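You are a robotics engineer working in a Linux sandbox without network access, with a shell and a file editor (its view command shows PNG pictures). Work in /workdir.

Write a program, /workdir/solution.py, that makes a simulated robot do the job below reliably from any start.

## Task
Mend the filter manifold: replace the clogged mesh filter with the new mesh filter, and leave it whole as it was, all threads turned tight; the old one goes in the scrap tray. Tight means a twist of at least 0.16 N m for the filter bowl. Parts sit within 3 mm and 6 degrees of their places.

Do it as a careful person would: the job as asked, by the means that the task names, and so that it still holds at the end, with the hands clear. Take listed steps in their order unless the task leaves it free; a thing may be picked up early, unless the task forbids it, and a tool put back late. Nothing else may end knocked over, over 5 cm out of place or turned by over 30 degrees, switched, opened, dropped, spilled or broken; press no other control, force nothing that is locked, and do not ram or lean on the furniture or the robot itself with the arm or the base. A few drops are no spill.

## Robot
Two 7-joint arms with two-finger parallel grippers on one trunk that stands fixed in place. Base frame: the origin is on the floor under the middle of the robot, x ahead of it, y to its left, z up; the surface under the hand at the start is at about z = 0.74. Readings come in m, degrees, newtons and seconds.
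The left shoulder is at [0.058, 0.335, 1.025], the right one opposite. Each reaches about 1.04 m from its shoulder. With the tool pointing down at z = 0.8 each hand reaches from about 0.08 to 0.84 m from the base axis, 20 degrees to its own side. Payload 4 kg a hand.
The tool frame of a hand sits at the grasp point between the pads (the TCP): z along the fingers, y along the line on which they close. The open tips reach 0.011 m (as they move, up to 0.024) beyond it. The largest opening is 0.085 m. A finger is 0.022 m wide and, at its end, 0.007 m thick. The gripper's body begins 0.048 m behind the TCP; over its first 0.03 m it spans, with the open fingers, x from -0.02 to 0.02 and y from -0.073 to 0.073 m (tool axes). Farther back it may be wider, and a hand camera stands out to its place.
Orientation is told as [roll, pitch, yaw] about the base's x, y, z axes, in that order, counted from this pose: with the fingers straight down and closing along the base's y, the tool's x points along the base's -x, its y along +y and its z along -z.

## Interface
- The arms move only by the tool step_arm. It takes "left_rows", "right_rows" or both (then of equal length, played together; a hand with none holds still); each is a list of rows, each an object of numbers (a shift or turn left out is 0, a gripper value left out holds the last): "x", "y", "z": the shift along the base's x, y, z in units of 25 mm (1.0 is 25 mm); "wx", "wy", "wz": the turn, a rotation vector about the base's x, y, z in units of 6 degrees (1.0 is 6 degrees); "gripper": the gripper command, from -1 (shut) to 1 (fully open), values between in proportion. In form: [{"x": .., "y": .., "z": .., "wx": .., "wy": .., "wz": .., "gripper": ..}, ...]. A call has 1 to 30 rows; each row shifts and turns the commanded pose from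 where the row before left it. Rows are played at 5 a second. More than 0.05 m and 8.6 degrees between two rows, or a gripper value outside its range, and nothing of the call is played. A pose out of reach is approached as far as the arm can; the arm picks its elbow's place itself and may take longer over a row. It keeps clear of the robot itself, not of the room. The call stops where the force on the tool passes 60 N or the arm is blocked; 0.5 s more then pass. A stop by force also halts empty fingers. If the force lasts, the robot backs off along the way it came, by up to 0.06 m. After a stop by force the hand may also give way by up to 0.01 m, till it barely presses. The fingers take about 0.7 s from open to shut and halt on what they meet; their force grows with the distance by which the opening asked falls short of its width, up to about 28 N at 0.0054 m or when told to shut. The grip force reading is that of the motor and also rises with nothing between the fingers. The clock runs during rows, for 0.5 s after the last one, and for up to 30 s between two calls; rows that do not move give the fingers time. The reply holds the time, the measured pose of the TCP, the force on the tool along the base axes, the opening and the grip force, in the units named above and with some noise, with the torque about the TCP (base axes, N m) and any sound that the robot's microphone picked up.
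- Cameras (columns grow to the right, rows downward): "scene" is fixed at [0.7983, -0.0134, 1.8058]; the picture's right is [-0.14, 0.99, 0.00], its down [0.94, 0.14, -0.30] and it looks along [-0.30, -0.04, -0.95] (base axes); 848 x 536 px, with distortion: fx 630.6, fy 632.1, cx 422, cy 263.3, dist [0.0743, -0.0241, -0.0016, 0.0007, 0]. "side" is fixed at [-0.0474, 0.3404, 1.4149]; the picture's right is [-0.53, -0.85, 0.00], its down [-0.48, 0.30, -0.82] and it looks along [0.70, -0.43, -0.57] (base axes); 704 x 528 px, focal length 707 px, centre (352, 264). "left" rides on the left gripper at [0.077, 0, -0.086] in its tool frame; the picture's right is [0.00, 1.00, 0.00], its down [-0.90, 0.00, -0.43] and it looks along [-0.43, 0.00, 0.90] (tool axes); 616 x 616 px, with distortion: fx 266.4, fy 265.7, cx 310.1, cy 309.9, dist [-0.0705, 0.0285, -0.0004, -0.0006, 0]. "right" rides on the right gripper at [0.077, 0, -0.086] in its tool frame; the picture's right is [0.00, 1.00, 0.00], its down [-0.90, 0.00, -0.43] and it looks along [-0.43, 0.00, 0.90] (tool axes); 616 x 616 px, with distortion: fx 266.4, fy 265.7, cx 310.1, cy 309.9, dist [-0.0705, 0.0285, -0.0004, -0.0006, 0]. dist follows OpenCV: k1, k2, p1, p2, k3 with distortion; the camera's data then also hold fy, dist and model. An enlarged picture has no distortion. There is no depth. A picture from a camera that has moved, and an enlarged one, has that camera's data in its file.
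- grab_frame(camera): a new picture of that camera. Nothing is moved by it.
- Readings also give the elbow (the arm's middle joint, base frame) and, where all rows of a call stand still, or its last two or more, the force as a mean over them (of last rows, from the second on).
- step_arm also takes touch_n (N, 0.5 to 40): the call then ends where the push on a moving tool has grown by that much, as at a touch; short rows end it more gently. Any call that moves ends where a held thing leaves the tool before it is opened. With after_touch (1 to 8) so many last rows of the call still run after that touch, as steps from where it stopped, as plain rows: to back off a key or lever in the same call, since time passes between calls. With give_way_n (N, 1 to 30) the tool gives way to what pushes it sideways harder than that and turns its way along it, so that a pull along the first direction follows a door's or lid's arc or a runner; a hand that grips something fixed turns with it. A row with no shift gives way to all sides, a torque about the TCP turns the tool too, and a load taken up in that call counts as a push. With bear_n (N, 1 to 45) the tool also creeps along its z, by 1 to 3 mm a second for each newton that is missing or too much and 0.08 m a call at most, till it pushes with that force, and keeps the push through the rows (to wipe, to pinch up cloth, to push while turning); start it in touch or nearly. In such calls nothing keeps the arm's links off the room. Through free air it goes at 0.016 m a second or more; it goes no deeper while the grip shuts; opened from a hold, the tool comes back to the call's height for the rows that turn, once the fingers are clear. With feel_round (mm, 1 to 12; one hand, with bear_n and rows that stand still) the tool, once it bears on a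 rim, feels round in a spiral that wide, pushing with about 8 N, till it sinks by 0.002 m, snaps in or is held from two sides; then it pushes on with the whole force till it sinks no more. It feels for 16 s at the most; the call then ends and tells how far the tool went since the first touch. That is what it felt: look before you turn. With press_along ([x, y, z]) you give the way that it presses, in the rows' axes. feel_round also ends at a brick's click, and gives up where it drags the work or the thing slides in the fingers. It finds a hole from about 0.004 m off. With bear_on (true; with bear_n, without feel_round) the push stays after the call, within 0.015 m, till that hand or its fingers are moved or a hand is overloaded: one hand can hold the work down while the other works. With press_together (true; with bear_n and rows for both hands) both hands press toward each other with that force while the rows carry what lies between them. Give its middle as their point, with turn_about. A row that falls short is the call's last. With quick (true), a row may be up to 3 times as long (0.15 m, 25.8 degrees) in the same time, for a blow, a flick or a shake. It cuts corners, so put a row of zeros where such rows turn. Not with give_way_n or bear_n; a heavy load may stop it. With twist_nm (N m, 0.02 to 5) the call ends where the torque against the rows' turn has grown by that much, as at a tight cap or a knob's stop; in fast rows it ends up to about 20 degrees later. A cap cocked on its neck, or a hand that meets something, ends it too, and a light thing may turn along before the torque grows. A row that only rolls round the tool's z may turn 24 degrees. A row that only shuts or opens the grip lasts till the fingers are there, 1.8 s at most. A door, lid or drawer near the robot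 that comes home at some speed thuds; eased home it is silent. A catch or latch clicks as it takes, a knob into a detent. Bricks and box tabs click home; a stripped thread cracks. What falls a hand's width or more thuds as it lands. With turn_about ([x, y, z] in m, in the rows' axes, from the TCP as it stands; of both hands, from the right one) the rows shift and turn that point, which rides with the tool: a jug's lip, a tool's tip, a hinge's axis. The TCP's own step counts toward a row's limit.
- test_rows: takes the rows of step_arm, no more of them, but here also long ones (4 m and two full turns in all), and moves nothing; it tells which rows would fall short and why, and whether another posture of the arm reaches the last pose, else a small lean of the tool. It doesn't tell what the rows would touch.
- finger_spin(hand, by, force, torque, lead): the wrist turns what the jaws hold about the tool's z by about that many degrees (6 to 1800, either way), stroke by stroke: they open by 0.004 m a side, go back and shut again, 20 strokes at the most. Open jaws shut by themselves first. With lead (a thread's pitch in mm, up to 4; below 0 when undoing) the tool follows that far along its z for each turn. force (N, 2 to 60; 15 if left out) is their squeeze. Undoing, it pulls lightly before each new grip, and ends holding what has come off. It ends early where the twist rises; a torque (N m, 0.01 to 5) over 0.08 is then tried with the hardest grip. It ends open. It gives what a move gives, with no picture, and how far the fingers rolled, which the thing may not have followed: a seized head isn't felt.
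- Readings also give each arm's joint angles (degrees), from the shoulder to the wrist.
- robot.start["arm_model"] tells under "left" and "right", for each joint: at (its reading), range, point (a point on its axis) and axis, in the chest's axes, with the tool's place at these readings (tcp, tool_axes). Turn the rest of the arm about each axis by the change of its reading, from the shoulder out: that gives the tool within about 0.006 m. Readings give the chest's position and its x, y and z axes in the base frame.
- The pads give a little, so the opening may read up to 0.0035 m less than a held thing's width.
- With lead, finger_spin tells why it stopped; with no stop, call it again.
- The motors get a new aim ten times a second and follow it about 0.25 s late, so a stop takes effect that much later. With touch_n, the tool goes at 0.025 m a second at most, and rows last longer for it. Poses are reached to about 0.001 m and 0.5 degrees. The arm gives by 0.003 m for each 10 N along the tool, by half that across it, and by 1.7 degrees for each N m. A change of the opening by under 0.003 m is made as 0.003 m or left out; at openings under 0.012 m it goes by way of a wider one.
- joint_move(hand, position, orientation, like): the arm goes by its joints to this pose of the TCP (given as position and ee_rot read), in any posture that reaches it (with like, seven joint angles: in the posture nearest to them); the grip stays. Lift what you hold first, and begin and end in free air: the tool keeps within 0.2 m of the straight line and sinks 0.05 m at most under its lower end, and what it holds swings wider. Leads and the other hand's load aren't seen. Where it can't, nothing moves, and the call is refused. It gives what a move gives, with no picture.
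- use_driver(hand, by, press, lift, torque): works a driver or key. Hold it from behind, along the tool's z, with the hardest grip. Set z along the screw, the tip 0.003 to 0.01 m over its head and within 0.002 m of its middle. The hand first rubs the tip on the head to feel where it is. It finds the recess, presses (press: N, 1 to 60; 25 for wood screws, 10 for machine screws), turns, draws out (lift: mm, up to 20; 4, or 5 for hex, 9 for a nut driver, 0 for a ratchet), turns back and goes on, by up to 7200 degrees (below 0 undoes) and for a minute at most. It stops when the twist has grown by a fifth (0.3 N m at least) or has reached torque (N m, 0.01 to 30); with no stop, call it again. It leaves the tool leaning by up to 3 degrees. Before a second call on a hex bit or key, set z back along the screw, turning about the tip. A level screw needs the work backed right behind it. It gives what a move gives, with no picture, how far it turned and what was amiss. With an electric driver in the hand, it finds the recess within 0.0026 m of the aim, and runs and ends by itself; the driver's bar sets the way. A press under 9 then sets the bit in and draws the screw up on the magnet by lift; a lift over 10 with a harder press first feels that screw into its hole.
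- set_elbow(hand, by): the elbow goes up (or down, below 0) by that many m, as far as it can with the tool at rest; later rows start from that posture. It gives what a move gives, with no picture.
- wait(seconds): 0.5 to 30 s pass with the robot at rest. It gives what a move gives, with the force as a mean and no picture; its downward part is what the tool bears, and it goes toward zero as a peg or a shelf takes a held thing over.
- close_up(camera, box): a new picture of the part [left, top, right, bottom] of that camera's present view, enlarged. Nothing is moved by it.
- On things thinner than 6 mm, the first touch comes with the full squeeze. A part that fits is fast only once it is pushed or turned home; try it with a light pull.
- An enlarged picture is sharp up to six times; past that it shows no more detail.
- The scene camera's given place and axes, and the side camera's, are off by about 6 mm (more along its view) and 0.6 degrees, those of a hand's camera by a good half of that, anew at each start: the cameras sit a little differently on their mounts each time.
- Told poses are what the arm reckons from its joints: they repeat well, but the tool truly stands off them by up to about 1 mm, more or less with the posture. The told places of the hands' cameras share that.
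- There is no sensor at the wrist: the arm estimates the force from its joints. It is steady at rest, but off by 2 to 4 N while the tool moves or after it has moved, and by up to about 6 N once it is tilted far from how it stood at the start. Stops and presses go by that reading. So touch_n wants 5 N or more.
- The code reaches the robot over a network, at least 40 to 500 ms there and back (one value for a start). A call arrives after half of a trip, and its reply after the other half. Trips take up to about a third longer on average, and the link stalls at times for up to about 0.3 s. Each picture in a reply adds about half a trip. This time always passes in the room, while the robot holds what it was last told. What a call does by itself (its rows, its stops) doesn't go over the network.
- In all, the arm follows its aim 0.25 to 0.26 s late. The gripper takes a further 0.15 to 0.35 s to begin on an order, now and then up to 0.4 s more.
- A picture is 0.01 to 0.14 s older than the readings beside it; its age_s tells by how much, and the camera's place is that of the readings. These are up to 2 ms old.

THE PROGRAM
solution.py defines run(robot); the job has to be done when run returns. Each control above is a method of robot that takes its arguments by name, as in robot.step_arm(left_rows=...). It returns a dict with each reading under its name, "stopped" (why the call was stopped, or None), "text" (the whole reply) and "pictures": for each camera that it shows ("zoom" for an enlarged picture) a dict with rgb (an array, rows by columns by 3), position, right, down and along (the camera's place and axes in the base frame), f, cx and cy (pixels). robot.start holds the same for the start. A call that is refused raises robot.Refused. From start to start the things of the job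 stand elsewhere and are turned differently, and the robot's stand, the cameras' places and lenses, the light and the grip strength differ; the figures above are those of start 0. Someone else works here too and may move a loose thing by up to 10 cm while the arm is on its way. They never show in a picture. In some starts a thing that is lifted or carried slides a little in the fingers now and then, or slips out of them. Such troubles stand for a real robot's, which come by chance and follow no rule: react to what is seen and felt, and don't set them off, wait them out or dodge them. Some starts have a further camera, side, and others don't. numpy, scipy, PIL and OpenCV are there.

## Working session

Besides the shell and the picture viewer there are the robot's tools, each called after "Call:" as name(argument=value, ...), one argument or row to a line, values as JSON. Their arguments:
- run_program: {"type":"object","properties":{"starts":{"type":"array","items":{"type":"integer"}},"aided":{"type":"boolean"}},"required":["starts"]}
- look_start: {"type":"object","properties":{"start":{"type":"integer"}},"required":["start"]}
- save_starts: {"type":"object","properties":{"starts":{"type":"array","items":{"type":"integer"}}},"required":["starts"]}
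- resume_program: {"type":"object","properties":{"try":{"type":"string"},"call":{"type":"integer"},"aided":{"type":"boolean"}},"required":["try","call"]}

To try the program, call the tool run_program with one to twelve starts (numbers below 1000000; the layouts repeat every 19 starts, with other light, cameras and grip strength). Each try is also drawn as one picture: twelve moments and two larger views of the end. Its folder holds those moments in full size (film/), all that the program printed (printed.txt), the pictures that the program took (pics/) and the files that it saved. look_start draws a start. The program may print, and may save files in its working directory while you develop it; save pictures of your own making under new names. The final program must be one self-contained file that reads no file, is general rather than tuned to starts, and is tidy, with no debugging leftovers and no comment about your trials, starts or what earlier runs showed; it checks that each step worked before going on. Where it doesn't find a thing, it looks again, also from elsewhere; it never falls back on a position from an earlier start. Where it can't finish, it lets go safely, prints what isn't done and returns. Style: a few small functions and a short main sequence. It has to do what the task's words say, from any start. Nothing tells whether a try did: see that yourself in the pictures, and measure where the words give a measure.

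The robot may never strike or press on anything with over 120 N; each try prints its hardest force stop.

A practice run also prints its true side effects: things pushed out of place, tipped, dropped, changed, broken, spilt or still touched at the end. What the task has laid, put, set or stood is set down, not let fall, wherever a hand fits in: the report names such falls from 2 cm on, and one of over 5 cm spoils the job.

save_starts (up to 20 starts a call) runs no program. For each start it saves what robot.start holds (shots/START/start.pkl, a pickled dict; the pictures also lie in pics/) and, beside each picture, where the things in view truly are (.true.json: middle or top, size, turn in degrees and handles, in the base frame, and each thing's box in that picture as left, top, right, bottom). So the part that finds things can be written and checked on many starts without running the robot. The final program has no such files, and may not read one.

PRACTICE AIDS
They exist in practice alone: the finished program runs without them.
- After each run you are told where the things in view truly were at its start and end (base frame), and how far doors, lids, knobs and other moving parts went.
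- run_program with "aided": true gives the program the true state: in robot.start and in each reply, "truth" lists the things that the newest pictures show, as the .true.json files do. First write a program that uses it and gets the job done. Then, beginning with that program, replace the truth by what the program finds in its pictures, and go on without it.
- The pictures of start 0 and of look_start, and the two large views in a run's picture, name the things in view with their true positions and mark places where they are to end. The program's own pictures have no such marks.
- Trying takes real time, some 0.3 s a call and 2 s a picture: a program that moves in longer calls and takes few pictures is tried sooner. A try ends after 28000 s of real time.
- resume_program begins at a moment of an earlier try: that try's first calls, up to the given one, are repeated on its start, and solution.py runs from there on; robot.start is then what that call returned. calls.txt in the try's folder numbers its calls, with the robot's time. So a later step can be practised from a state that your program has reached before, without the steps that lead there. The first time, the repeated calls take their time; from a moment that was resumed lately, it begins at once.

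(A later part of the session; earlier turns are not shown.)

```bash
cd /workdir && wc -l src/main.py && sed -n 1,420p src/main.py
```

```text
1338 src/main.py
"""Replace the clogged mesh filter of the filter manifold.

The hand cameras find the parts by fitting their outlines, and a height map of the bench keeps
the gripper clear of everything else. Each move of a part is checked by feel and by sight; a part
that is not where it should be is searched for and picked up as it lies.

A pose of a hand is [x, y, z, yaw, tilt]: the jaws always close along a level line, and the tilt
swings the fingers from straight down toward the heading given by the yaw.
"""
from contextlib import suppress
from dataclasses import dataclass, replace
from functools import lru_cache
from itertools import chain, combinations, islice, product
from typing import Callable, NamedTuple

import cv2
import numpy as np
from scipy.optimize import least_squares
from scipy.spatial import cKDTree
from scipy.spatial.transform import Rotation

UP = np.array([0.0, 0.0, 1.0])
BENCH, BENCH_SIZE = 0.74, np.array([0.85, 1.4, 0])
BLOCK_TOP = 0.788
TRAY_FLOOR, TRAY_RIM = 0.743, 0.77
MAP_CORNER, MAP_CELL, MAP_SHAPE = np.array([-0.1, -1.0]), 0.002, (1000, 700)
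MARGIN, HEADROOM = 0.015, 0.02  # kept beside and above things while travelling
SAG = 0.008  # more headroom for a held part, which may slide down in the jaws
FULL_GAP = 0.085
PITCH, STROKE = 0.002, 300  # of the bowl's thread; degrees in one turn of the wrist
TWIST = 0.3  # N m with which the bowl is tightened


class Mishap(Exception):
    """A step went wrong in a way that another try may mend."""


class Slip(Mishap):
    """A part has left the jaws."""


class Unfinished(Exception):
    """The job cannot go on."""


class Place(NamedTuple):
    centre: np.ndarray
    axis: np.ndarray

    @property
    def stands(self):
        return abs(self.axis[2]) > 0.94


# ---------------------------------------------------------------- geometry

def length(vectors):
    return np.linalg.norm(vectors, axis=-1)


def unit(vectors):
    return vectors / (length(vectors)[..., None] + 1e-12)


def angle(first, second):
    return np.degrees(np.arccos(np.clip((unit(first) * unit(second)).sum(-1), -1, 1)))


def bearing(vector):
    return np.degrees(np.arctan2(vector[1], vector[0]))


def heading(yaw):
    return np.array([np.cos(np.radians(yaw)), np.sin(np.radians(yaw)), 0])


def wrapped(degrees):
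    return (degrees + 180) % 360 - 180


def grid(*ranges):
    return np.array(list(product(*ranges)), float)


def tool_axes(poses):
    turns = Rotation.from_euler('ZY', poses[..., 3:].reshape(-1, 2) * [1, -1], degrees=True)
    return turns.as_matrix().reshape(*poses.shape[:-1], 3, 3) * [-1, 1, -1]


def resampled(poses, shift, turn):
    """The path through the poses, in even steps of at most this shift and turn."""
    steps = np.diff(poses, axis=0)
    way = np.r_[0, np.cumsum(np.maximum(length(steps[:, :3]) / shift, length(steps[:, 3:]) / turn))]
    marks = np.linspace(0, way[-1], int(way[-1]) + 2)
    return np.column_stack([np.interp(marks, way, column) for column in np.transpose(poses)])


def tip_reach(gap):
    return 0.011 + 0.013 * np.sqrt(max(0, 1 - (gap / FULL_GAP) ** 2))


def gripper_boxes(gap):
    """Fingers and palm (the first eight), camera and wrist, as ranges along the tool's axes."""
    pad, tip = gap / 2, tip_reach(gap)
    half = [(-0.011, 0.011, pad, pad + 0.007, tip - 0.038, tip),
            (-0.011, 0.011, pad, pad + 0.014, tip - 0.045, tip - 0.007),
            (-0.02, 0.02, pad, pad + 0.027, -0.085, tip - 0.04),
            (-0.02, 0.02, 0, min(0.073, pad + 0.05), -0.085, -0.048)]
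    other_half = [(a, b, -d, -c, e, f) for a, b, c, d, e, f in half]
    rest = [(0, 0.105, -0.02, 0.02, -0.125, -0.07),
            (0, 0.085, -0.045, 0.045, -0.17, -0.125),
            (-0.046, 0.046, -0.055, 0.055, -0.36, -0.085)]
    return np.reshape(half + other_half + rest, (-1, 3, 2))


@lru_cache
def gripper_points(*gaps):
    """Points all over the gripper's surface at these openings, in the tool frame."""
    faces = []
    for box in np.vstack([gripper_boxes(gap) for gap in gaps]):
        points = grid(*(np.linspace(low, high, 2 + int((high - low) / 0.009)) for low, high in box))
        faces.append(points[(points[..., None] == box).any((1, 2))])
    return np.unique(np.vstack(faces), axis=0)


def slab(middle, yaw, xs, ys, top):
    """The upper corners of a box that is set out from a point along a heading."""
    corners = middle + grid(xs, ys) @ [heading(yaw), heading(yaw + 90)]
    return np.c_[corners[:, :2], np.full(4, top)]


def build_up(heights, points):
    """Raise the height map to the top of the points, all over their footprint."""
    cells = np.round((points[:, :2] - MAP_CORNER) / MAP_CELL).astype(np.int32)
    layer = cv2.fillConvexPoly(np.zeros_like(heights), cv2.convexHull(cells), points[:, 2].max())
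    np.maximum(heights, layer, out=heights)


def look_up(heights, points):
    cells = np.round((points[..., :2] - MAP_CORNER) / MAP_CELL).astype(int)
    return heights[cells[..., 1].clip(0, MAP_SHAPE[0] - 1), cells[..., 0].clip(0, MAP_SHAPE[1] - 1)]


def lowest(poses, body, heights):
    """The least height of the TCP, for each pose, that keeps these tool points over the map."""
    points = body @ np.swapaxes(tool_axes(poses), -1, -2)
    return (look_up(heights, points + poses[..., None, :3]) - points[..., 2]).max(-1)


# ---------------------------------------------------------------- the parts and how they look

def ramp(value, low, high):
    return np.clip((value - low) / (high - low), 0, 1)


def blur(image, sigma):
    return cv2.GaussianBlur(image, (0, 0), sigma)


def disc(size):
    return cv2.getStructuringElement(cv2.MORPH_ELLIPSE, (int(size) | 1,) * 2)


def blue(view, pixel):
    red, _, blue_ = cv2.split(blur(view.rgb, 1))
    return ramp((blue_ - red) / (blue_ + red + 0.15), 0.06, 0.16)


def black(view, pixel):
    rgb = blur(view.rgb, 1)
    red, green, blue_ = cv2.split(rgb)
    light = rgb.max(2)
    around = cv2.dilate(light, np.ones((3, 3)), iterations=max(2, round(0.002 / pixel)))
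    dark = ramp(light, 0.48, 0.36)
    edge = ramp(light / (around + 0.01), 0.8, 0.6) * ramp(light, 0.7, 0.6)
    sheen = ramp(green - (red + blue_) / 2, 0.07, 0.04) * ramp(light, 0.95, 0.8)
    return np.maximum.reduce([dark, edge, sheen]) * ramp(np.abs(red - blue_), 0.22, 0.16)


def coiled(view, pixel):
    light = np.log(blur(view.rgb[..., [0, 2]].mean(2), 0.00022 / pixel) + 0.15)
    wires = view.free * ramp(cv2.morphologyEx(light, cv2.MORPH_TOPHAT, disc(0.0032 / pixel)), 0.08, 0.16)
    coil = cv2.morphologyEx(wires, cv2.MORPH_CLOSE, disc(0.005 / pixel))
    return cv2.dilate(cv2.morphologyEx(coil, cv2.MORPH_OPEN, disc(0.0015 / pixel)), disc(0.001 / pixel))


def clogged(wall):
    return ramp(np.abs(blur(wall[12:-8], 1) - blur(wall[12:-8], 3)).mean(), 0.026, 0.042)


def clean(wall):
    return 1 - clogged(wall)


def striped(wall):
    along, around = (np.abs(np.diff(wall, axis=axis)).mean() + 1e-6 for axis in (0, 1))
    return ramp(along / around, 0.5, 1.8)


def ribbed(wall):
    top, bottom = (np.abs(np.diff(zone.mean(0), 2)).mean() + 1e-6 for zone in (wall[-15:-2], wall[2:15]))
    return ramp(top / bottom, 0.3, 1.5)


@dataclass(eq=False)
class Part:
    name: str
    cue: Callable  # how much each pixel of a view looks like it
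    marks: Callable  # how much an unrolled wall looks like its own, the right way up
    profile: tuple  # rings of (height, radius, whether the wall above the ring shows the cue)
    surround: float  # width of the band round it that should not show the cue
    bore: float  # radius of the hole through it
    width: float  # opening of the jaws that hold it
    hold: float  # where it is pinched, above its centre
    seat: float  # height of its centre when it is put on the manifold
    sure: float  # the belief that is enough there, where some of it is hidden

    def __post_init__(self):
        self.half, self.radius = self.profile[-1][0], self.profile[0][1]

    def extent(self, axis, direction=UP):
        """How far it reaches from its centre along a direction."""
        share = min(1, abs(axis @ direction))
        return self.half * share + self.radius * np.sqrt(1 - share ** 2)

    def rims(self, place):
        across = unit(np.cross(place.axis, [0.6, 0.48, 0.64]))
        turns = np.linspace(0, 2 * np.pi, 32, endpoint=False)[:, None]
        circle = np.cos(turns) * across + np.sin(turns) * np.cross(place.axis, across)
        return np.array([place.centre + h * place.axis + r * circle for h, r, _ in self.profile])

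    def outline(self, place):
        return self.rims(place).reshape(-1, 3)


CAPPED = ((-0.038, 0.013, 1), (-0.0305, 0.013, 0), (0.0305, 0.013, 1), (0.038, 0.013, 0))
COIL = ((-0.01, 0.011, 1), (0.01, 0.011, 0))
COLLARED = ((-0.053, 0.0245, 1), (-0.036, 0.0245, 1), (-0.033, 0.022, 1), (0.05, 0.0225, 1), (0.053, 0.02, 0))
NEW = Part('new mesh filter', blue, clean, CAPPED,
           surround=0.004, bore=0.0085, width=0.0258, hold=0.01, seat=0.826, sure=0.25)
OLD = replace(NEW, name='clogged mesh filter', marks=clogged)
SPRING = Part('filter spring', coiled, striped, COIL,
              surround=0.004, bore=0.008, width=0.0214, hold=0, seat=0.874, sure=0.28)
BOWL = Part('filter bowl', black, ribbed, COLLARED,
            surround=0.01, bore=0, width=0.0443, hold=0.024, seat=0.849, sure=0.45)


# ---------------------------------------------------------------- seeing

@dataclass
class View:
    """A pinhole picture, with its colours balanced and the gripper's own pixels marked as not free."""
    origin: np.ndarray
    axes: np.ndarray
    focal: float
    middle: np.ndarray
    rgb: np.ndarray = None
    free: np.ndarray = None

    def mounted(self, error):
        return replace(self, origin=self.origin + self.axes @ error[:3],
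                       axes=self.axes @ Rotation.from_rotvec(error[3:]).as_matrix())

    def project(self, points):
        local = (points - self.origin) @ self.axes
        return local[..., :2] / np.maximum(local[..., 2:], 0.005) * self.focal + self.middle

    def on_level(self, pixels, z):
        rays = np.insert((pixels - self.middle) / self.focal, 2, 1, axis=-1) @ self.axes.T
        return self.origin + rays * (z - self.origin[2]) / np.minimum(rays[..., 2:], -0.01)

    def pixel_size(self, point):
        return max((point - self.origin) @ self.axes[:, 2], 0.05) / self.focal

    def sample(self, image, points):
        return cv2.remap(image, self.project(points).astype(np.float32), None, cv2.INTER_LINEAR)


def fill(canvas, pixels, value):
    corners = np.round(pixels.reshape(-1, 2) * 16).astype(np.int32)
    cv2.fillConvexPoly(canvas, cv2.convexHull(corners), value, shift=4)


def draw(part, place, view, corner, shape):
    """The cue that the part would give in a window of the view."""
    canvas = np.zeros(shape, np.float32)
    rims = part.rims(place)
    eye = (view.origin - place.centre) @ place.axis
    for i in sorted(range(len(rims) - 1), key=lambda i: -abs(part.profile[i][0] - eye)):
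        fill(canvas, view.project(rims[i:i + 2]) - corner, part.profile[i][2])
    if part.bore and abs(eye) > part.half:
        cap = rims[-2:] if eye > 0 else rims[:2]
        middles = cap.mean(1, keepdims=True)
        mouths = view.project(middles + unit(cap - middles) * part.bore) - corner
        area, hole = cv2.intersectConvexConvex(*mouths.astype(np.float32))
        if area > 1:
            fill(canvas, hole, 0)
    return canvas


class Sight:
    """What one view shows of one part that is thought to be near a point."""

    def __init__(self, part, view, point):
        self.part, self.view, self.pixel = part, view, view.pixel_size(point)
        self.cue = part.cue(view, self.pixel).astype(np.float32)

    def window(self, place, margin):
        """Cue, free pixels, a way to draw the part and the pixel size, in a small window round a place."""
        pixel = self.view.pixel_size(place.centre)
        step = max(1, round(0.0008 / pixel))
        outline = self.view.project(self.part.outline(place))
        corner = np.floor(outline.min(0) - margin / pixel)
        size = np.minimum(np.ceil((outline.max(0) + margin / pixel - corner) / step), 400).astype(int)

        def shrink(image):
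            return cv2.resize(image, size, interpolation=cv2.INTER_AREA)

        def cut(image):
            return shrink(cv2.warpAffine(image, np.c_[np.eye(2), -corner], size * step, flags=cv2.INTER_NEAREST))

        def model(other):
            return shrink(draw(self.part, other, self.view, corner, size[::-1] * step))

        return cut(self.cue), cut(self.view.free), model, pixel * step

    def match(self, place, must_show=0.85):
        """Overlap, from 0 to 1, of the cue with the part drawn at this place."""
        cue, free, model, pixel = self.window(place, self.part.surround + 0.002)
        drawn = model(place)
        near = cv2.dilate(drawn, np.ones((3, 3)), iterations=max(1, round(self.part.surround / pixel))) > 0
        union = (np.maximum(cue, drawn) * free * near).sum()
        return (np.minimum(cue, drawn) * free).sum() / max(union, must_show * drawn.sum(), 1)

    def misfit(self, around, softness):
        """The blurred difference between cue and drawing, as a function of places near this one."""
        cue, free, model, pixel = self.window(around, 0.006 + 3 * softness)
        gain = 2e4 * pixel * np.sqrt(softness)
        return lambda place: gain * blur((model(place) - cue) * free, softness / pixel).ravel()

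    def marks(self, place):
        """How well the wall that faces the camera bears the part's own marks."""
        facing = unit(np.cross(place.axis, np.cross(self.view.origin - place.centre, place.axis)))
        turns = np.linspace(-0.8, 0.8, 48)[:, None]
        arc = self.part.width / 2 * (np.cos(turns) * facing + np.sin(turns) * np.cross(place.axis, facing))
        wall = place.centre + np.linspace(-0.9, 0.9, 48)[:, None, None] * self.part.half * place.axis + arc
        return self.part.marks(np.log(self.view.sample(blur(self.view.rgb.mean(2), 1), wall) + 0.1))

    def guesses(self, heights):
        """The best places, standing or lying on the map, for each strong patch of the cue."""
        part = self.part
        small = cv2.resize(self.cue * self.view.free, None, fx=0.25, fy=0.25, interpolation=cv2.INTER_AREA)
        heat = blur(small, part.radius / self.pixel / 4)
        peaks = np.argwhere((heat == cv2.dilate(heat, np.ones((7, 7)))) & (heat > 0.1))
        peaks = sorted(peaks, key=lambda peak: -heat[tuple(peak)])[:8]
        offset = part.half - 0.004 if part.cue is blue else 0
        for peak, level in product(peaks, (BENCH, BLOCK_TOP)):
            for axes in ([UP, -UP], [heading(yaw) for yaw in range(0, 360, 15)]):
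                places = []
                for axis in axes:
                    height = level + part.extent(axis) + offset * axis[2]
                    place = Place(self.view.on_level(4 * peak[::-1] + 1.5, height) - offset * axis, axis)
                    if abs(look_up(heights, place.centre) - level) < 0.012:
                        places.append(place)
                if places:
                    yield max(places, key=self.match)


def fit(sights, place, shifts, turns=()):
    """The place that suits the sights best; shifts and turns are how far it is likely to be off."""
    moves = np.array([np.r_[s, 0, 0, 0] for s in shifts] + [np.r_[0, 0, 0, np.radians(t)] for t in turns])
    sizes = length(moves * np.repeat([1, sights[0].part.half + 0.01], 3))

    def moved(amounts):
        twist = amounts @ moves
        return Place(place.centre + twist[:3], Rotation.from_rotvec(twist[3:]).apply(place.axis))

    def misfit(amounts):
        return np.concatenate([measure(moved(amounts)) for measure in measures])

    amounts = np.zeros(len(moves))
    for softness in (0.004, 0.002, 0.001):
        measures = [sight.misfit(moved(amounts), softness) for sight in sights]
        for _ in range(5):
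            slope = np.array([(misfit(amounts + nudge) - misfit(amounts - nudge)) / (2 * nudge.max())
                              for nudge in np.diag(0.0006 / sizes)])
            step = np.linalg.solve(slope @ slope.T + np.eye(len(moves)), slope @ misfit(amounts) + amounts)
            size = np.abs(step * sizes).max() + 1e-9
            amounts = amounts - step * min(1, 1.5 * softness / size)
            if size < softness / 15:
                break
    return moved(amounts)


def fit_resting(sights, place, rise=0.0005, lean=0):
    """Fit a part that rests on something: it may be shifted, and turned if it lies."""
    turns = [] if place.stands else [15 * UP]
    if lean:
        turns += list(lean * np.eye(3)[:2]) if place.stands else [lean * unit(np.cross(UP, place.axis))]
    return fit(sights, place, np.diag([0.03, 0.03, rise]), turns)


def belief(sights, place, must_show=0.85):
    """How surely the part is at this place, by the two sights that show it best."""
    beliefs = [sight.match(place, must_show) * (0.4 + 0.6 * sight.marks(place)) for sight in sights]
    return np.mean(sorted(beliefs)[-2:]) if sights else 0


def recognise(sights, guesses):
    """The most believable place that a fit of all sights reaches from one of the guesses."""
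    def refined(place):
        matches = [sight.match(place) for sight in sights]
        clear = [sight for sight, match in zip(sights, matches) if match >= 0.6 * max(matches)]
        if len(clear) == 1:
            return fit_resting(clear, place)
        centre, axis = fit_resting(clear, place, 0.008, 5)
        if abs(axis[2]) > 0.985:
            return fit_resting(clear, Place(centre, UP * np.sign(axis[2])), 0.008)
        return Place(centre, unit(axis * [1, 1, abs(axis[2]) > 0.07]))
```

```bash
cd /workdir && sed -n 420,900p src/main.py
```

```text
    ranked = sorted(guesses, key=lambda place: -belief(sights, place))
    best = max(map(refined, ranked[:4]), key=lambda place: belief(sights, place))
    return max(map(refined, [best, Place(best.centre, -best.axis)]), key=lambda place: belief(sights, place))


def is_green(rgb, by=1.08):
    return rgb[..., 1] > by * rgb[..., [0, 2]].max(-1)


def specks(view):
    """Pixels of the light specks on the bench."""
    ground = cv2.medianBlur((ramp(view.rgb, 0, 2) * 255).astype(np.uint8), 31) / 127.5 + 0.01
    gain = (view.rgb / ground).min(2)
    clear = cv2.erode((is_green(ground) & (blur(gain, 1) > 0.8)).astype(np.uint8), np.ones((15, 15)))
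    _, _, stats, middles = cv2.connectedComponentsWithStats((blur(gain, 0.8) > 1.13).astype(np.uint8))
    found = [m for m, area in zip(middles, stats[:, 4]) if 6 < area < 300 and clear[int(m[1]), int(m[0])]]
    return np.reshape(found, (-1, 2))


def mount_error(views):
    """The error of the camera's mount that makes all views agree about the specks on the bench."""
    marks = [specks(view) for view in views]

    def on_bench(error):
        return [view.mounted(error).on_level(pixels, BENCH)[:, :2] for view, pixels in zip(views, marks)]

    def misfit(error):
        points = on_bench(error)
        return np.concatenate([(points[i][a] - points[j][b]).ravel() for i, j, a, b in pairs] + [0.04 * error])

    error = np.zeros(6)
    for reach in (0.025, 0.012, 0.005, 0.002):
        points, pairs = on_bench(error), []
        for i, j in combinations(range(len(views)), 2):
            distances, nearest = cKDTree(points[j]).query(points[i])
            pairs.append((i, j, distances < reach, nearest[distances < reach]))
        error = least_squares(misfit, error, loss='cauchy', f_scale=reach / 5, x_scale=0.003).x
    return error


def see_bench(views):
    """The middle of the green bench top."""
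    step = 0.005
    cells = grid(np.arange(260) * step, np.arange(-200, 200) * step, [BENCH]).reshape(260, 400, 3)
    votes = sum(v.sample(np.where(is_green(blur(v.rgb, 2), 1.11), v.free, -v.free), cells) for v in views)
    top = np.ones(np.round(BENCH_SIZE[:2] / step).astype(int), np.float32)
    scores = cv2.matchTemplate(votes.clip(-1, 1), top, cv2.TM_CCORR)
    return cells[np.unravel_index(scores.argmax(), scores.shape)] + BENCH_SIZE / 2


def surroundings(bench):
    """The robot's own trunk, and walls along the other three edges of the bench, as boxes."""
    depth, width, _ = BENCH_SIZE / 2 - 0.01
    walls = [slab(bench, yaw, (out, 2), (-2, 2), 1.2) for yaw, out in ((0, depth), (90, width), (270, width))]
    return [slab(np.zeros(3), 0, (-0.1, 0.17), (-0.6, 0.6), 0.9), *walls]


def see_tray(view):
    """Middle, yaw and half sizes of the red tray, if the view shows the whole of it."""
    red, green, blue_ = cv2.split(blur(view.rgb, 1))
    mask = ((red > 1.5 * green) & (blue_ > 0.62 * green) & (view.free > 0)).astype(np.uint8)
    patches, _ = cv2.findContours(cv2.morphologyEx(mask, cv2.MORPH_CLOSE, disc(7)), cv2.RETR_EXTERNAL,
                                  cv2.CHAIN_APPROX_SIMPLE)
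    for patch in filter(lambda patch: cv2.contourArea(patch) > 1000, patches):
        foot, rim = (cv2.convexHull(np.float32(1000 * view.on_level(patch, z)[..., :2])) for z in (BENCH, TRAY_RIM))
        area, shared = cv2.intersectConvexConvex(foot, rim)
        if area > 10000:
            middle, sizes, yaw = cv2.minAreaRect(shared)
            if 115 < min(sizes) and 132 < max(sizes) < 170:
                return np.r_[middle, 0] / 1000, yaw, np.array(sizes) / 2000
    return None


def see_leaflet(view):
    """The leaflet that stands behind the work, as a flight of steps; none if there is no such sheet."""
    rgb = blur(view.rgb, 1)
    paper = ramp(rgb.min(2) / (rgb.max(2) + 0.01), 0.82, 0.9) * ramp(rgb.min(2), 0.6, 0.9)
    contrast = (paper - is_green(rgb) * ramp(rgb[..., 1], 0.5, 0.7)).astype(np.float32) * view.free
    back, side = grid(np.arange(-0.0275, 0.08, 0.005), np.arange(-0.26, 0.27, 0.02)).T
    signs = np.where((back > 0) & (np.abs(side) < 0.21), 1, -1)
    rise = BENCH + 2 * back.clip(0)
    best = np.array([0.82, 0, 0])
    for scale in (1, 0.2, 0.04):
        tries = best + scale * grid(np.linspace(-0.2, 0.2, 21), np.linspace(-0.4, 0.4, 15), np.linspace(-30, 30, 13))
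        points = (tries[:, :2] @ [1, 1j])[:, None] + np.exp(1j * np.radians(tries[:, 2:])) * (back + 1j * side)
        scores = view.sample(contrast, np.dstack(np.broadcast_arrays(points.real, points.imag, rise))) @ signs
        best = tries[scores.argmax()]
    if scores.max() < 0.3 * len(signs):
        return []
    return [slab(best * [1, 1, 0], best[2], (depth, 0.2), (-0.22, 0.22), BENCH + 2 * depth + 0.004)
            for depth in np.arange(0, 0.135, 0.004)]


def see_manifold(views, axis):
    """The manifold's body as boxes, turned to the brass fittings at its two ends."""
    offsets = grid(*[np.arange(-0.08, 0.08, 0.002)] * 2, [0])
    offsets = offsets[np.abs(length(offsets) - 0.067) < 0.012]
    red, green, blue_ = np.mean([v.sample(v.rgb, (axis + offsets + 0.768 * UP)[None])[0] for v in views], 0).T
    brass = ramp((red - blue_) * (red > green), 0.1, 0.3)
    yaw = wrapped(np.degrees(np.angle(brass @ (offsets @ [1, 1j, 0]) ** 2)) + 180) / 2
    boxes = [((-0.052, 0.052), (-0.079, 0.079), 0.749), ((-0.03, 0.03), (-0.049, 0.049), BLOCK_TOP),
             ((-0.044, 0), (0.01, 0.042), 0.785), ((-0.01, 0.01), (-0.076, 0.076), 0.778),
             ((-0.02, 0.02), (-0.02, 0.02), 0.797), ((-0.003, 0.003), (-0.003, 0.003), 0.878)]
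    return [slab(axis, yaw, *box) for box in boxes]


def see_bare(views, spots):
    """Those of the spots that have bare bench all round them in one of the views."""
    around = spots[:, None] + grid(*[np.linspace(-0.04, 0.04, 9)] * 2, [0])
    shares = [view.sample(is_green(blur(view.rgb, 2)) * view.free, around).mean(1) for view in views]
    return spots[np.max(shares, 0) > 0.93]


# ---------------------------------------------------------------- a hand and its camera

class Hand:
    def __init__(self, robot, side):
        self.robot, self.side, self.reply = robot, side, robot.start
        self.sign = 1 if side == 'left' else -1
        self.shoulder = np.array([0.058, 0.335 * self.sign, 1.025])
        self.home = np.array([0.36, 0.48 * self.sign, 1.12, 50 * self.sign, 0])
        self.station = np.array([0.48, 0.15 * self.sign, 1.0])  # in easy reach, whichever way the wrist is turned
        self.lens = robot.start['pictures'][side]
        self.mount, self.balance, self.first_views = np.zeros(6), 1, []

    @property
    def gap(self):
        return self.reply[f'{self.side}_finger_gap']

    @property
    def position(self):
        return np.array(self.reply[f'{self.side}_position'])

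    @property
    def axes(self):
        return Rotation.from_euler('xyz', self.reply[f'{self.side}_ee_rot'], degrees=True).as_matrix() * [-1, 1, -1]

    @property
    def pose(self):
        return np.r_[self.position, wrapped(bearing(self.axes[:, 1]) - 90), bearing(-self.axes[2, ::-2])]

    def holds(self, part):
        return abs(self.gap - part.width) < 0.003

    def yaw_at(self, point, turn):
        """The yaw that is turned this far outward from the arm's line to a point."""
        return bearing(point - self.shoulder) + self.sign * turn

    def strain(self, poses):
        """How hard poses are on the arm's reach and wrist, with the elbow up; 1 is the limit."""
        axes = tool_axes(poses)
        line = poses[..., :3] - 0.3095 * axes[..., 2] - self.shoulder
        reach, sideways = length(line), unit(np.cross(UP, line))
        cosine = np.clip((reach ** 2 + 0.3143 ** 2 - 0.4208 ** 2) / (2 * reach * 0.3143), -1, 1)[..., None]
        forearm = cosine * unit(line) - np.sqrt(1 - cosine ** 2) * np.cross(unit(line), sideways)
        hinge = np.cross(forearm, axes[..., 2])
        return np.maximum.reduce([1 + 2 * (reach - 0.72), 1 + 2 * (0.33 - reach), 1 + 4 * (0.2 - length(line[..., :2])),
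                                  angle(sideways, heading(90 + 20 * self.sign)) / 80, angle(hinge, sideways) / 120,
                                  np.abs(angle(forearm, axes[..., 2]) - 70) / 42, angle(hinge, -axes[..., 1]) / 158])

    def step(self, rows, **options):
        """Play rows; tell whether they all ran."""
        for first in range(0, len(rows), 30):
            self.reply = self.robot.step_arm(**{f'{self.side}_rows': rows[first:first + 30]}, **options)
            if self.reply['stopped']:
                return False
        return True

    def follow(self, poses, pace=0.03, **options):
        """Go through the poses; tell whether nothing stopped the hand."""
        path = np.vstack([self.pose, poses])
        path[:, 3] = np.unwrap(path[:, 3], period=360)
        path = resampled(path, pace, 7.5)
        axes = Rotation.from_matrix([self.axes, *tool_axes(path[1:])])
        turns = (axes[1:] * axes[:-1].inv()).as_rotvec(degrees=True)
        steps = np.c_[np.diff(path[:, :3], axis=0) / 0.025, turns / 6]
        return self.step([dict(zip(('x', 'y', 'z', 'wx', 'wy', 'wz'), row)) for row in steps.tolist()], **options)

    def at_height(self, z):
        return np.r_[self.position[:2], z, self.pose[3:]]

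    def lower(self, pose, beyond=0):
        """Go down to a pose, or a little beyond, till something is met; tell how far above it the hand ends."""
        while True:
            before = self.position[2]
            free = self.follow([pose - beyond * np.eye(5)[2]], 0.005, touch_n=7)
            if free or min(self.position[2] - pose[2], before - self.position[2]) < 0.003:
                return self.position[2] - pose[2]

    def feel_in(self):
        """Feel round, pressing lightly downward, till what is held sinks into its seat."""
        self.step([{'z': 0}] * 3, bear_n=10, feel_round=6, press_along=[0, 0, -1])

    def roll(self, degrees):
        rows = int(abs(degrees) / 23.5) + 1
        return self.step([{'wz': degrees / rows / 6}] * rows)

    def jaws(self, gap):
        self.step([{'gripper': 2 * gap / FULL_GAP - 1}])

    def go_home(self):
        self.jaws(FULL_GAP)
        try:
            self.reply = self.robot.joint_move(hand=self.side, position=self.home[:3].tolist(),
                                               orientation=[0, 0, 50 * self.sign], like=[-43, 4, -17, 89, 1, 87, 156])
        except self.robot.Refused:
            self.follow([self.home])

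    def camera(self):
        mount = np.array([[0, -0.903, -0.43], [1, 0, 0], [0, -0.43, 0.903]])
        return View(self.position + self.axes @ [0.077, 0, -0.086], self.axes @ mount,
                    self.lens['f'], np.array([self.lens['cx'], self.lens['cy']]))

    def faces(self, points):
        camera = self.camera()
        central = (np.abs(camera.project(points) - [310, 200]) < [220, 120]).all(-1)
        return central & (np.abs(length(points - camera.origin) - 0.37) < 0.13)

    def view(self, point=None, radius=None):
        """A picture taken at rest: of all that the camera sees, or enlarged round a point."""
        self.reply = self.robot.wait(seconds=0.5)
        size = len(self.lens['rgb'])
        middle, half = np.full(2, size / 2), size / 2
        if point is not None:
            half = np.clip(radius / self.camera().pixel_size(point), size / 12, half)
            middle = np.clip(self.camera().project(point), half, size - half)
        box = np.round(np.r_[middle - half, middle + half]).astype(int).tolist()
        picture = self.robot.close_up(camera=self.side, box=box)['pictures']['zoom']
        view = View(np.array(picture['position']), np.column_stack([picture[k] for k in ('right', 'down', 'along')]),
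                    picture['f'], np.array([picture['cx'], picture['cy']]),
                    (picture['rgb'] * self.balance).astype(np.float32),
                    np.ones(picture['rgb'].shape[:2], np.float32)).mounted(self.mount)
        for box in gripper_boxes(self.gap)[:8]:
            fill(view.free, view.project(self.position + grid(*box + [-0.0012, 0.0012]) @ self.axes.T), 0)
        return view

    def calibrate(self):
        """Look at the bench from all round, to learn the camera's colour cast and how it sits."""
        self.follow([[0.5, 0.05 * self.sign, 1.08, 0, 38]], 0.045)
        views = [self.view()]
        self.follow([np.r_[self.station, self.yaw_at(self.station, 45), 0]])
        for turn in (90, 90, 90, -270):
            views.append(self.view())
            self.roll(self.sign * turn)
        bench = np.median([view.rgb[:len(view.rgb) // 2] for view in views], axis=(0, 1, 2))
        self.balance = np.float32([0.85, 1, 0.8] / bench)
        views = [replace(view, rgb=view.rgb * self.balance) for view in views]
        self.mount = mount_error(views)
        self.first_views = [view.mounted(self.mount) for view in views]

    def route(self, start, end, body, heights):
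        """A path that climbs once, just enough to clear the map, and that the arm can follow; or None."""
        short = wrapped(end[3] - start[3])
        for share, turn in product((None, 0.5, 0, 1), (short, short - np.copysign(360, short))):
            stops = [start, np.r_[end[:3], start[3] + turn, end[4]]]
            if share is not None:
                stops.insert(1, np.r_[self.station - 0.05 * UP, start[3] + share * turn, 0])
            path = resampled(stops, 0.012, 4)
            z = np.maximum(path[:, 2], lowest(path, body, heights) + HEADROOM)
            z = np.maximum.reduce([z, np.r_[z[1:], 0], np.r_[0, z[:-1]]])
            path[:, 2] = np.minimum(np.maximum.accumulate(z), np.maximum.accumulate(z[::-1])[::-1])
            if self.strain(path).max() < max(1.02, self.strain(path[0]) + 0.02):
                return np.vstack([path, np.r_[end[:3], path[-1, 3:]]])
        return None


# ---------------------------------------------------------------- grasps

class Hold(NamedTuple):
    """A part in the jaws, with its place in the tool frame."""
    part: Part
    place: Place

    def poses(self, spots, yaws, lean):
        """Poses that rest the part on the spots, its axis leaning so far from upright toward the yaw."""
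        tilt = wrapped(bearing(-self.place.axis[::-2]) - lean)
        poses = np.array([np.r_[spot, yaw, tilt] for spot, yaw in product(spots, yaws)])
        poses[:, :3] += (self.part.radius if lean else self.part.half) * UP - tool_axes(poses) @ self.place.centre
        return poses


def hold_at(part, place, position, axes):
    return Hold(part, Place((place.centre - position) @ axes, place.axis @ axes))


def grasps(part, place, tilt):
    """Poses that pinch the part at this tilt, with the finger tips short of what it rests or will rest on."""
    end = max(0, part.half - 0.013)
    yaws = range(0, 360, 15) if place.stands else bearing(place.axis) + np.array([0, 180])
    for yaw, hold in product(yaws, {part.hold} if place.stands else {part.hold, end, 0, -end}):
        axes = tool_axes(np.array([0, 0, 0, yaw, tilt]))
        tip = hold * place.axis + 0.015 * axes[:, 2]
        for up in (place.axis, UP):
            tip += up * max(0, 0.003 - part.extent(place.axis, up) - tip @ up + 0.011 * abs(axes[:, 0] @ up))
        yield np.r_[place.centre + tip - tip_reach(part.width) * axes[:, 2], yaw, tilt], abs(hold - part.hold)


def rakes(part, place, way):
    """Poses from which the shut finger tips roll a lying part by its top, or push it by its end, this way."""
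    poses = np.c_[np.zeros((60, 3)), grid(bearing(way) + np.arange(0, 360, 30), (-20, 0, 15, 30, 45))]
    axes = tool_axes(poses)
    edge = tip_reach(0) * axes[..., 2] - 0.011 * axes[..., 0] * np.sign(axes[:, 2:, 0].round(3))
    lengthwise = abs(way @ place.axis) > 0.7
    poses[:, :3] = place.centre - edge + (-(part.half + 0.025) * way if lengthwise else (part.width / 2 - 0.003) * UP)
    return poses


class Goal(NamedTuple):
    name: str
    spots: Callable  # points on which a part may be set down there, the best first
    has: Callable  # whether a part is there


class Plan(NamedTuple):
    grasp: np.ndarray
    opening: float
    spot: np.ndarray
    yaw: float
    lean: float


# ---------------------------------------------------------------- the job

class Job:
    def __init__(self, robot):
        self.right, self.left = Hand(robot, 'right'), Hand(robot, 'left')
        self.hand = self.main = self.right  # the hand in use, and the one that works the thread
        self.fixtures = np.full(MAP_SHAPE, BENCH, np.float32)
        self.places, self.last_pick = {}, np.zeros(3)
        self.bench = self.axis = self.tray = self.bare = self.tight_height = self.held = None
        self.aside = Goal('set aside', self.bench_spots, self.is_aside)
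        self.scrap = Goal('in the scrap tray', self.tray_spots, self.is_in_tray)
        self.manifold = Goal('on the manifold', self.seat_spots, self.is_seated)

    @property
    def hands(self):
        return (self.right, self.left) if self.main is self.right else (self.left, self.right)

    # where things are and where they go

    def heights(self, margin=0, without=()):
        heights = self.fixtures.copy()
        for part, place in self.places.items():
            if part not in without:
                build_up(heights, part.outline(place))
        if self.tray:
            middle, yaw, (x, y) = self.tray
            for turn, out, side in ((0, x, y), (90, y, x), (180, x, y), (270, y, x)):
                build_up(heights, slab(middle, yaw + turn, (out - 0.005, out), (-side, side), TRAY_RIM))
        return cv2.dilate(heights, disc(2 * margin / MAP_CELL))

    def seat(self, part):
        return Place(self.axis + part.seat * UP, UP)

    def seat_spots(self, part):
        return [self.axis + (part.seat - part.half) * UP]

    def tray_spots(self, part):
        middle, yaw, _ = self.tray
        offsets = sorted(grid(*[(0, -0.025, 0.025)] * 2), key=length)
        return middle + TRAY_FLOOR * UP + np.array(offsets) @ [heading(yaw), heading(yaw + 90)]

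    def bench_spots(self, part):
        spots = self.bare[look_up(self.heights(0.08, [part]), self.bare) < BENCH + 0.001]
        for place in self.places.values():
            spots = spots if place.stands else spots[length(spots - place.centre) > 0.15]
        handy = self.axis + 0.16 * heading(bearing(self.main.shoulder - self.axis))
        return spots[np.argsort(length((spots - handy)[:, :2]))[:12]]

    def is_over_bench(self, points):
        return (np.abs(points - self.bench) < BENCH_SIZE / 2)[..., :2].all(-1)

    def is_on_stem(self, part):
        centre, axis = self.places[part]
        return length((centre - self.axis)[:2]) < 0.01 and -0.014 < centre[2] - part.seat < 0.008 and axis[2] > 0.97

    def is_seated(self, part):
        return self.is_on_stem(part) and length((self.places[part].centre - self.axis)[:2]) < 0.0023

    def is_aside(self, part):
        return length(self.places[part].centre[:2] - self.axis[:2]) > 0.04

    def is_in_tray(self, part):
        middle, yaw, halves = self.tray
        offset = (self.places[part].centre - middle) @ np.transpose([heading(yaw), heading(yaw + 90)])
        return (np.abs(offset) < halves - 0.01).all() and self.places[part].centre[2] < 0.79

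    # getting about

    def clearance(self, held):
        """The points that travel with the hand and the map that they must stay over."""
        if held:
            body = np.vstack([gripper_points(held.part.width), held.part.outline(held.place)])
            heights = self.heights(MARGIN, [held.part])
            return body, heights + SAG * (heights > BENCH + 0.001)
        return gripper_points(FULL_GAP, 0.045), np.maximum(self.heights(MARGIN), BENCH + 2 * BOWL.half)

    def above(self, poses, held):
        """The poses, lifted to where the hand can travel."""
        lifted = poses.copy()
        lifted[..., 2] = np.maximum(poses[..., 2], lowest(poses, *self.clearance(held)) + HEADROOM)
        return lifted

    def check_hold(self):
        if self.held and not self.hand.holds(self.held.part):
            raise Slip(f'the {self.held.part.name} slipped out')

    def rise(self):
        clear = self.above(self.hand.pose, self.held)
        free = clear[2] < self.hand.position[2] + 0.002 or self.hand.follow([clear], 0.012 if self.held else 0.025)
        self.check_hold()
        if not free:
            raise Mishap('the hand could not rise')

    def travel(self, pose):
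        self.rise()
        path = self.hand.route(self.hand.pose, pose, *self.clearance(self.held))
        if path is None:
            raise Mishap('the arm has no way to get there')
        free = self.hand.follow(path, 0.03 if self.held else 0.04)
        if free and length(self.hand.position - pose[:3]) > 0.001:
            free = self.hand.follow([pose])
        self.check_hold()
        if not free or length(self.hand.position - pose[:3]) > 0.005:
            raise Mishap('the hand did not get there')

    def park(self):
        station = self.hand.station
        with suppress(Mishap):
            self.travel(np.r_[station + 0.12 * UP, self.hand.yaw_at(station, 45), 0])
        self.hand.go_home()

    def use(self, hand):
        if hand is not self.hand:
            self.park()
            self.hand = hand
        if not hand.first_views:
            hand.calibrate()

    def face(self, point, distance, turn, tilt=0):
        """Go where the camera faces a point, about at this turn and tilt of the hand; tell whether it could."""
        changes = grid(range(-30, 31, 15), range(-60, 51, 10))
        poses = np.c_[np.zeros((len(changes), 3)), changes + [self.hand.yaw_at(point, turn), 0]]
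        poses[:, :3] = point - distance * tool_axes(poses)[..., 2]
        lifted = self.above(poses, None)
        costs = np.abs(changes - [0, tilt]) @ [1 / 30, 1 / 15] + (lifted - poses)[:, 2] / 0.04
        costs[(self.hand.strain(lifted) > 1) | (lifted[:, 2] > poses[:, 2] + 0.1)] = np.inf
        if costs.min() < np.inf:
            with suppress(Mishap):
                self.travel(lifted[costs.argmin()])
                return True
        return False

    # finding the parts

    def sight(self, part, point):
        return Sight(part, self.hand.view(point, 0.025 + 1.3 * part.half), point)

    def bench_only(self, sight):
        """The sight with all that lies beyond the edges of the bench left out."""
        pixels = np.indices(sight.view.free.shape[::-1]).T
        sight.view.free *= self.is_over_bench(sight.view.on_level(pixels, BENCH))
        return sight

    def inspect(self, part, guess, heights):
        """Look at a place from all sides; note where the part is, if it is there."""
        stops = (turn for turn in (45, 135, 225, 315, 270, 180, 90)
                 if self.face(guess.centre, 0.13, turn, 20 if part is SPRING else 0))
        sights = [self.bench_only(self.sight(part, guess.centre)) for _ in islice(stops, 4)]
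        if not sights:
            return False
        place = recognise(sights, [guess, *(other for sight in sights for other in sight.guesses(heights))])
        if belief(sights, place) < 0.55 or place.centre[2] - part.extent(place.axis) < heights.min() - 0.01:
            return False
        self.places[part] = place if part is BOWL or place.axis[2] > 0 else Place(place.centre, -place.axis)
        return True

    def sweep(self, part, cells, near, turn):
        """Sights of a part that cover those cells of the bench that the hand can face, outward from a point."""
        point, reach = near, grid(*[(-0.02 - part.half, 0, 0.02 + part.half)] * 2, [0])
```

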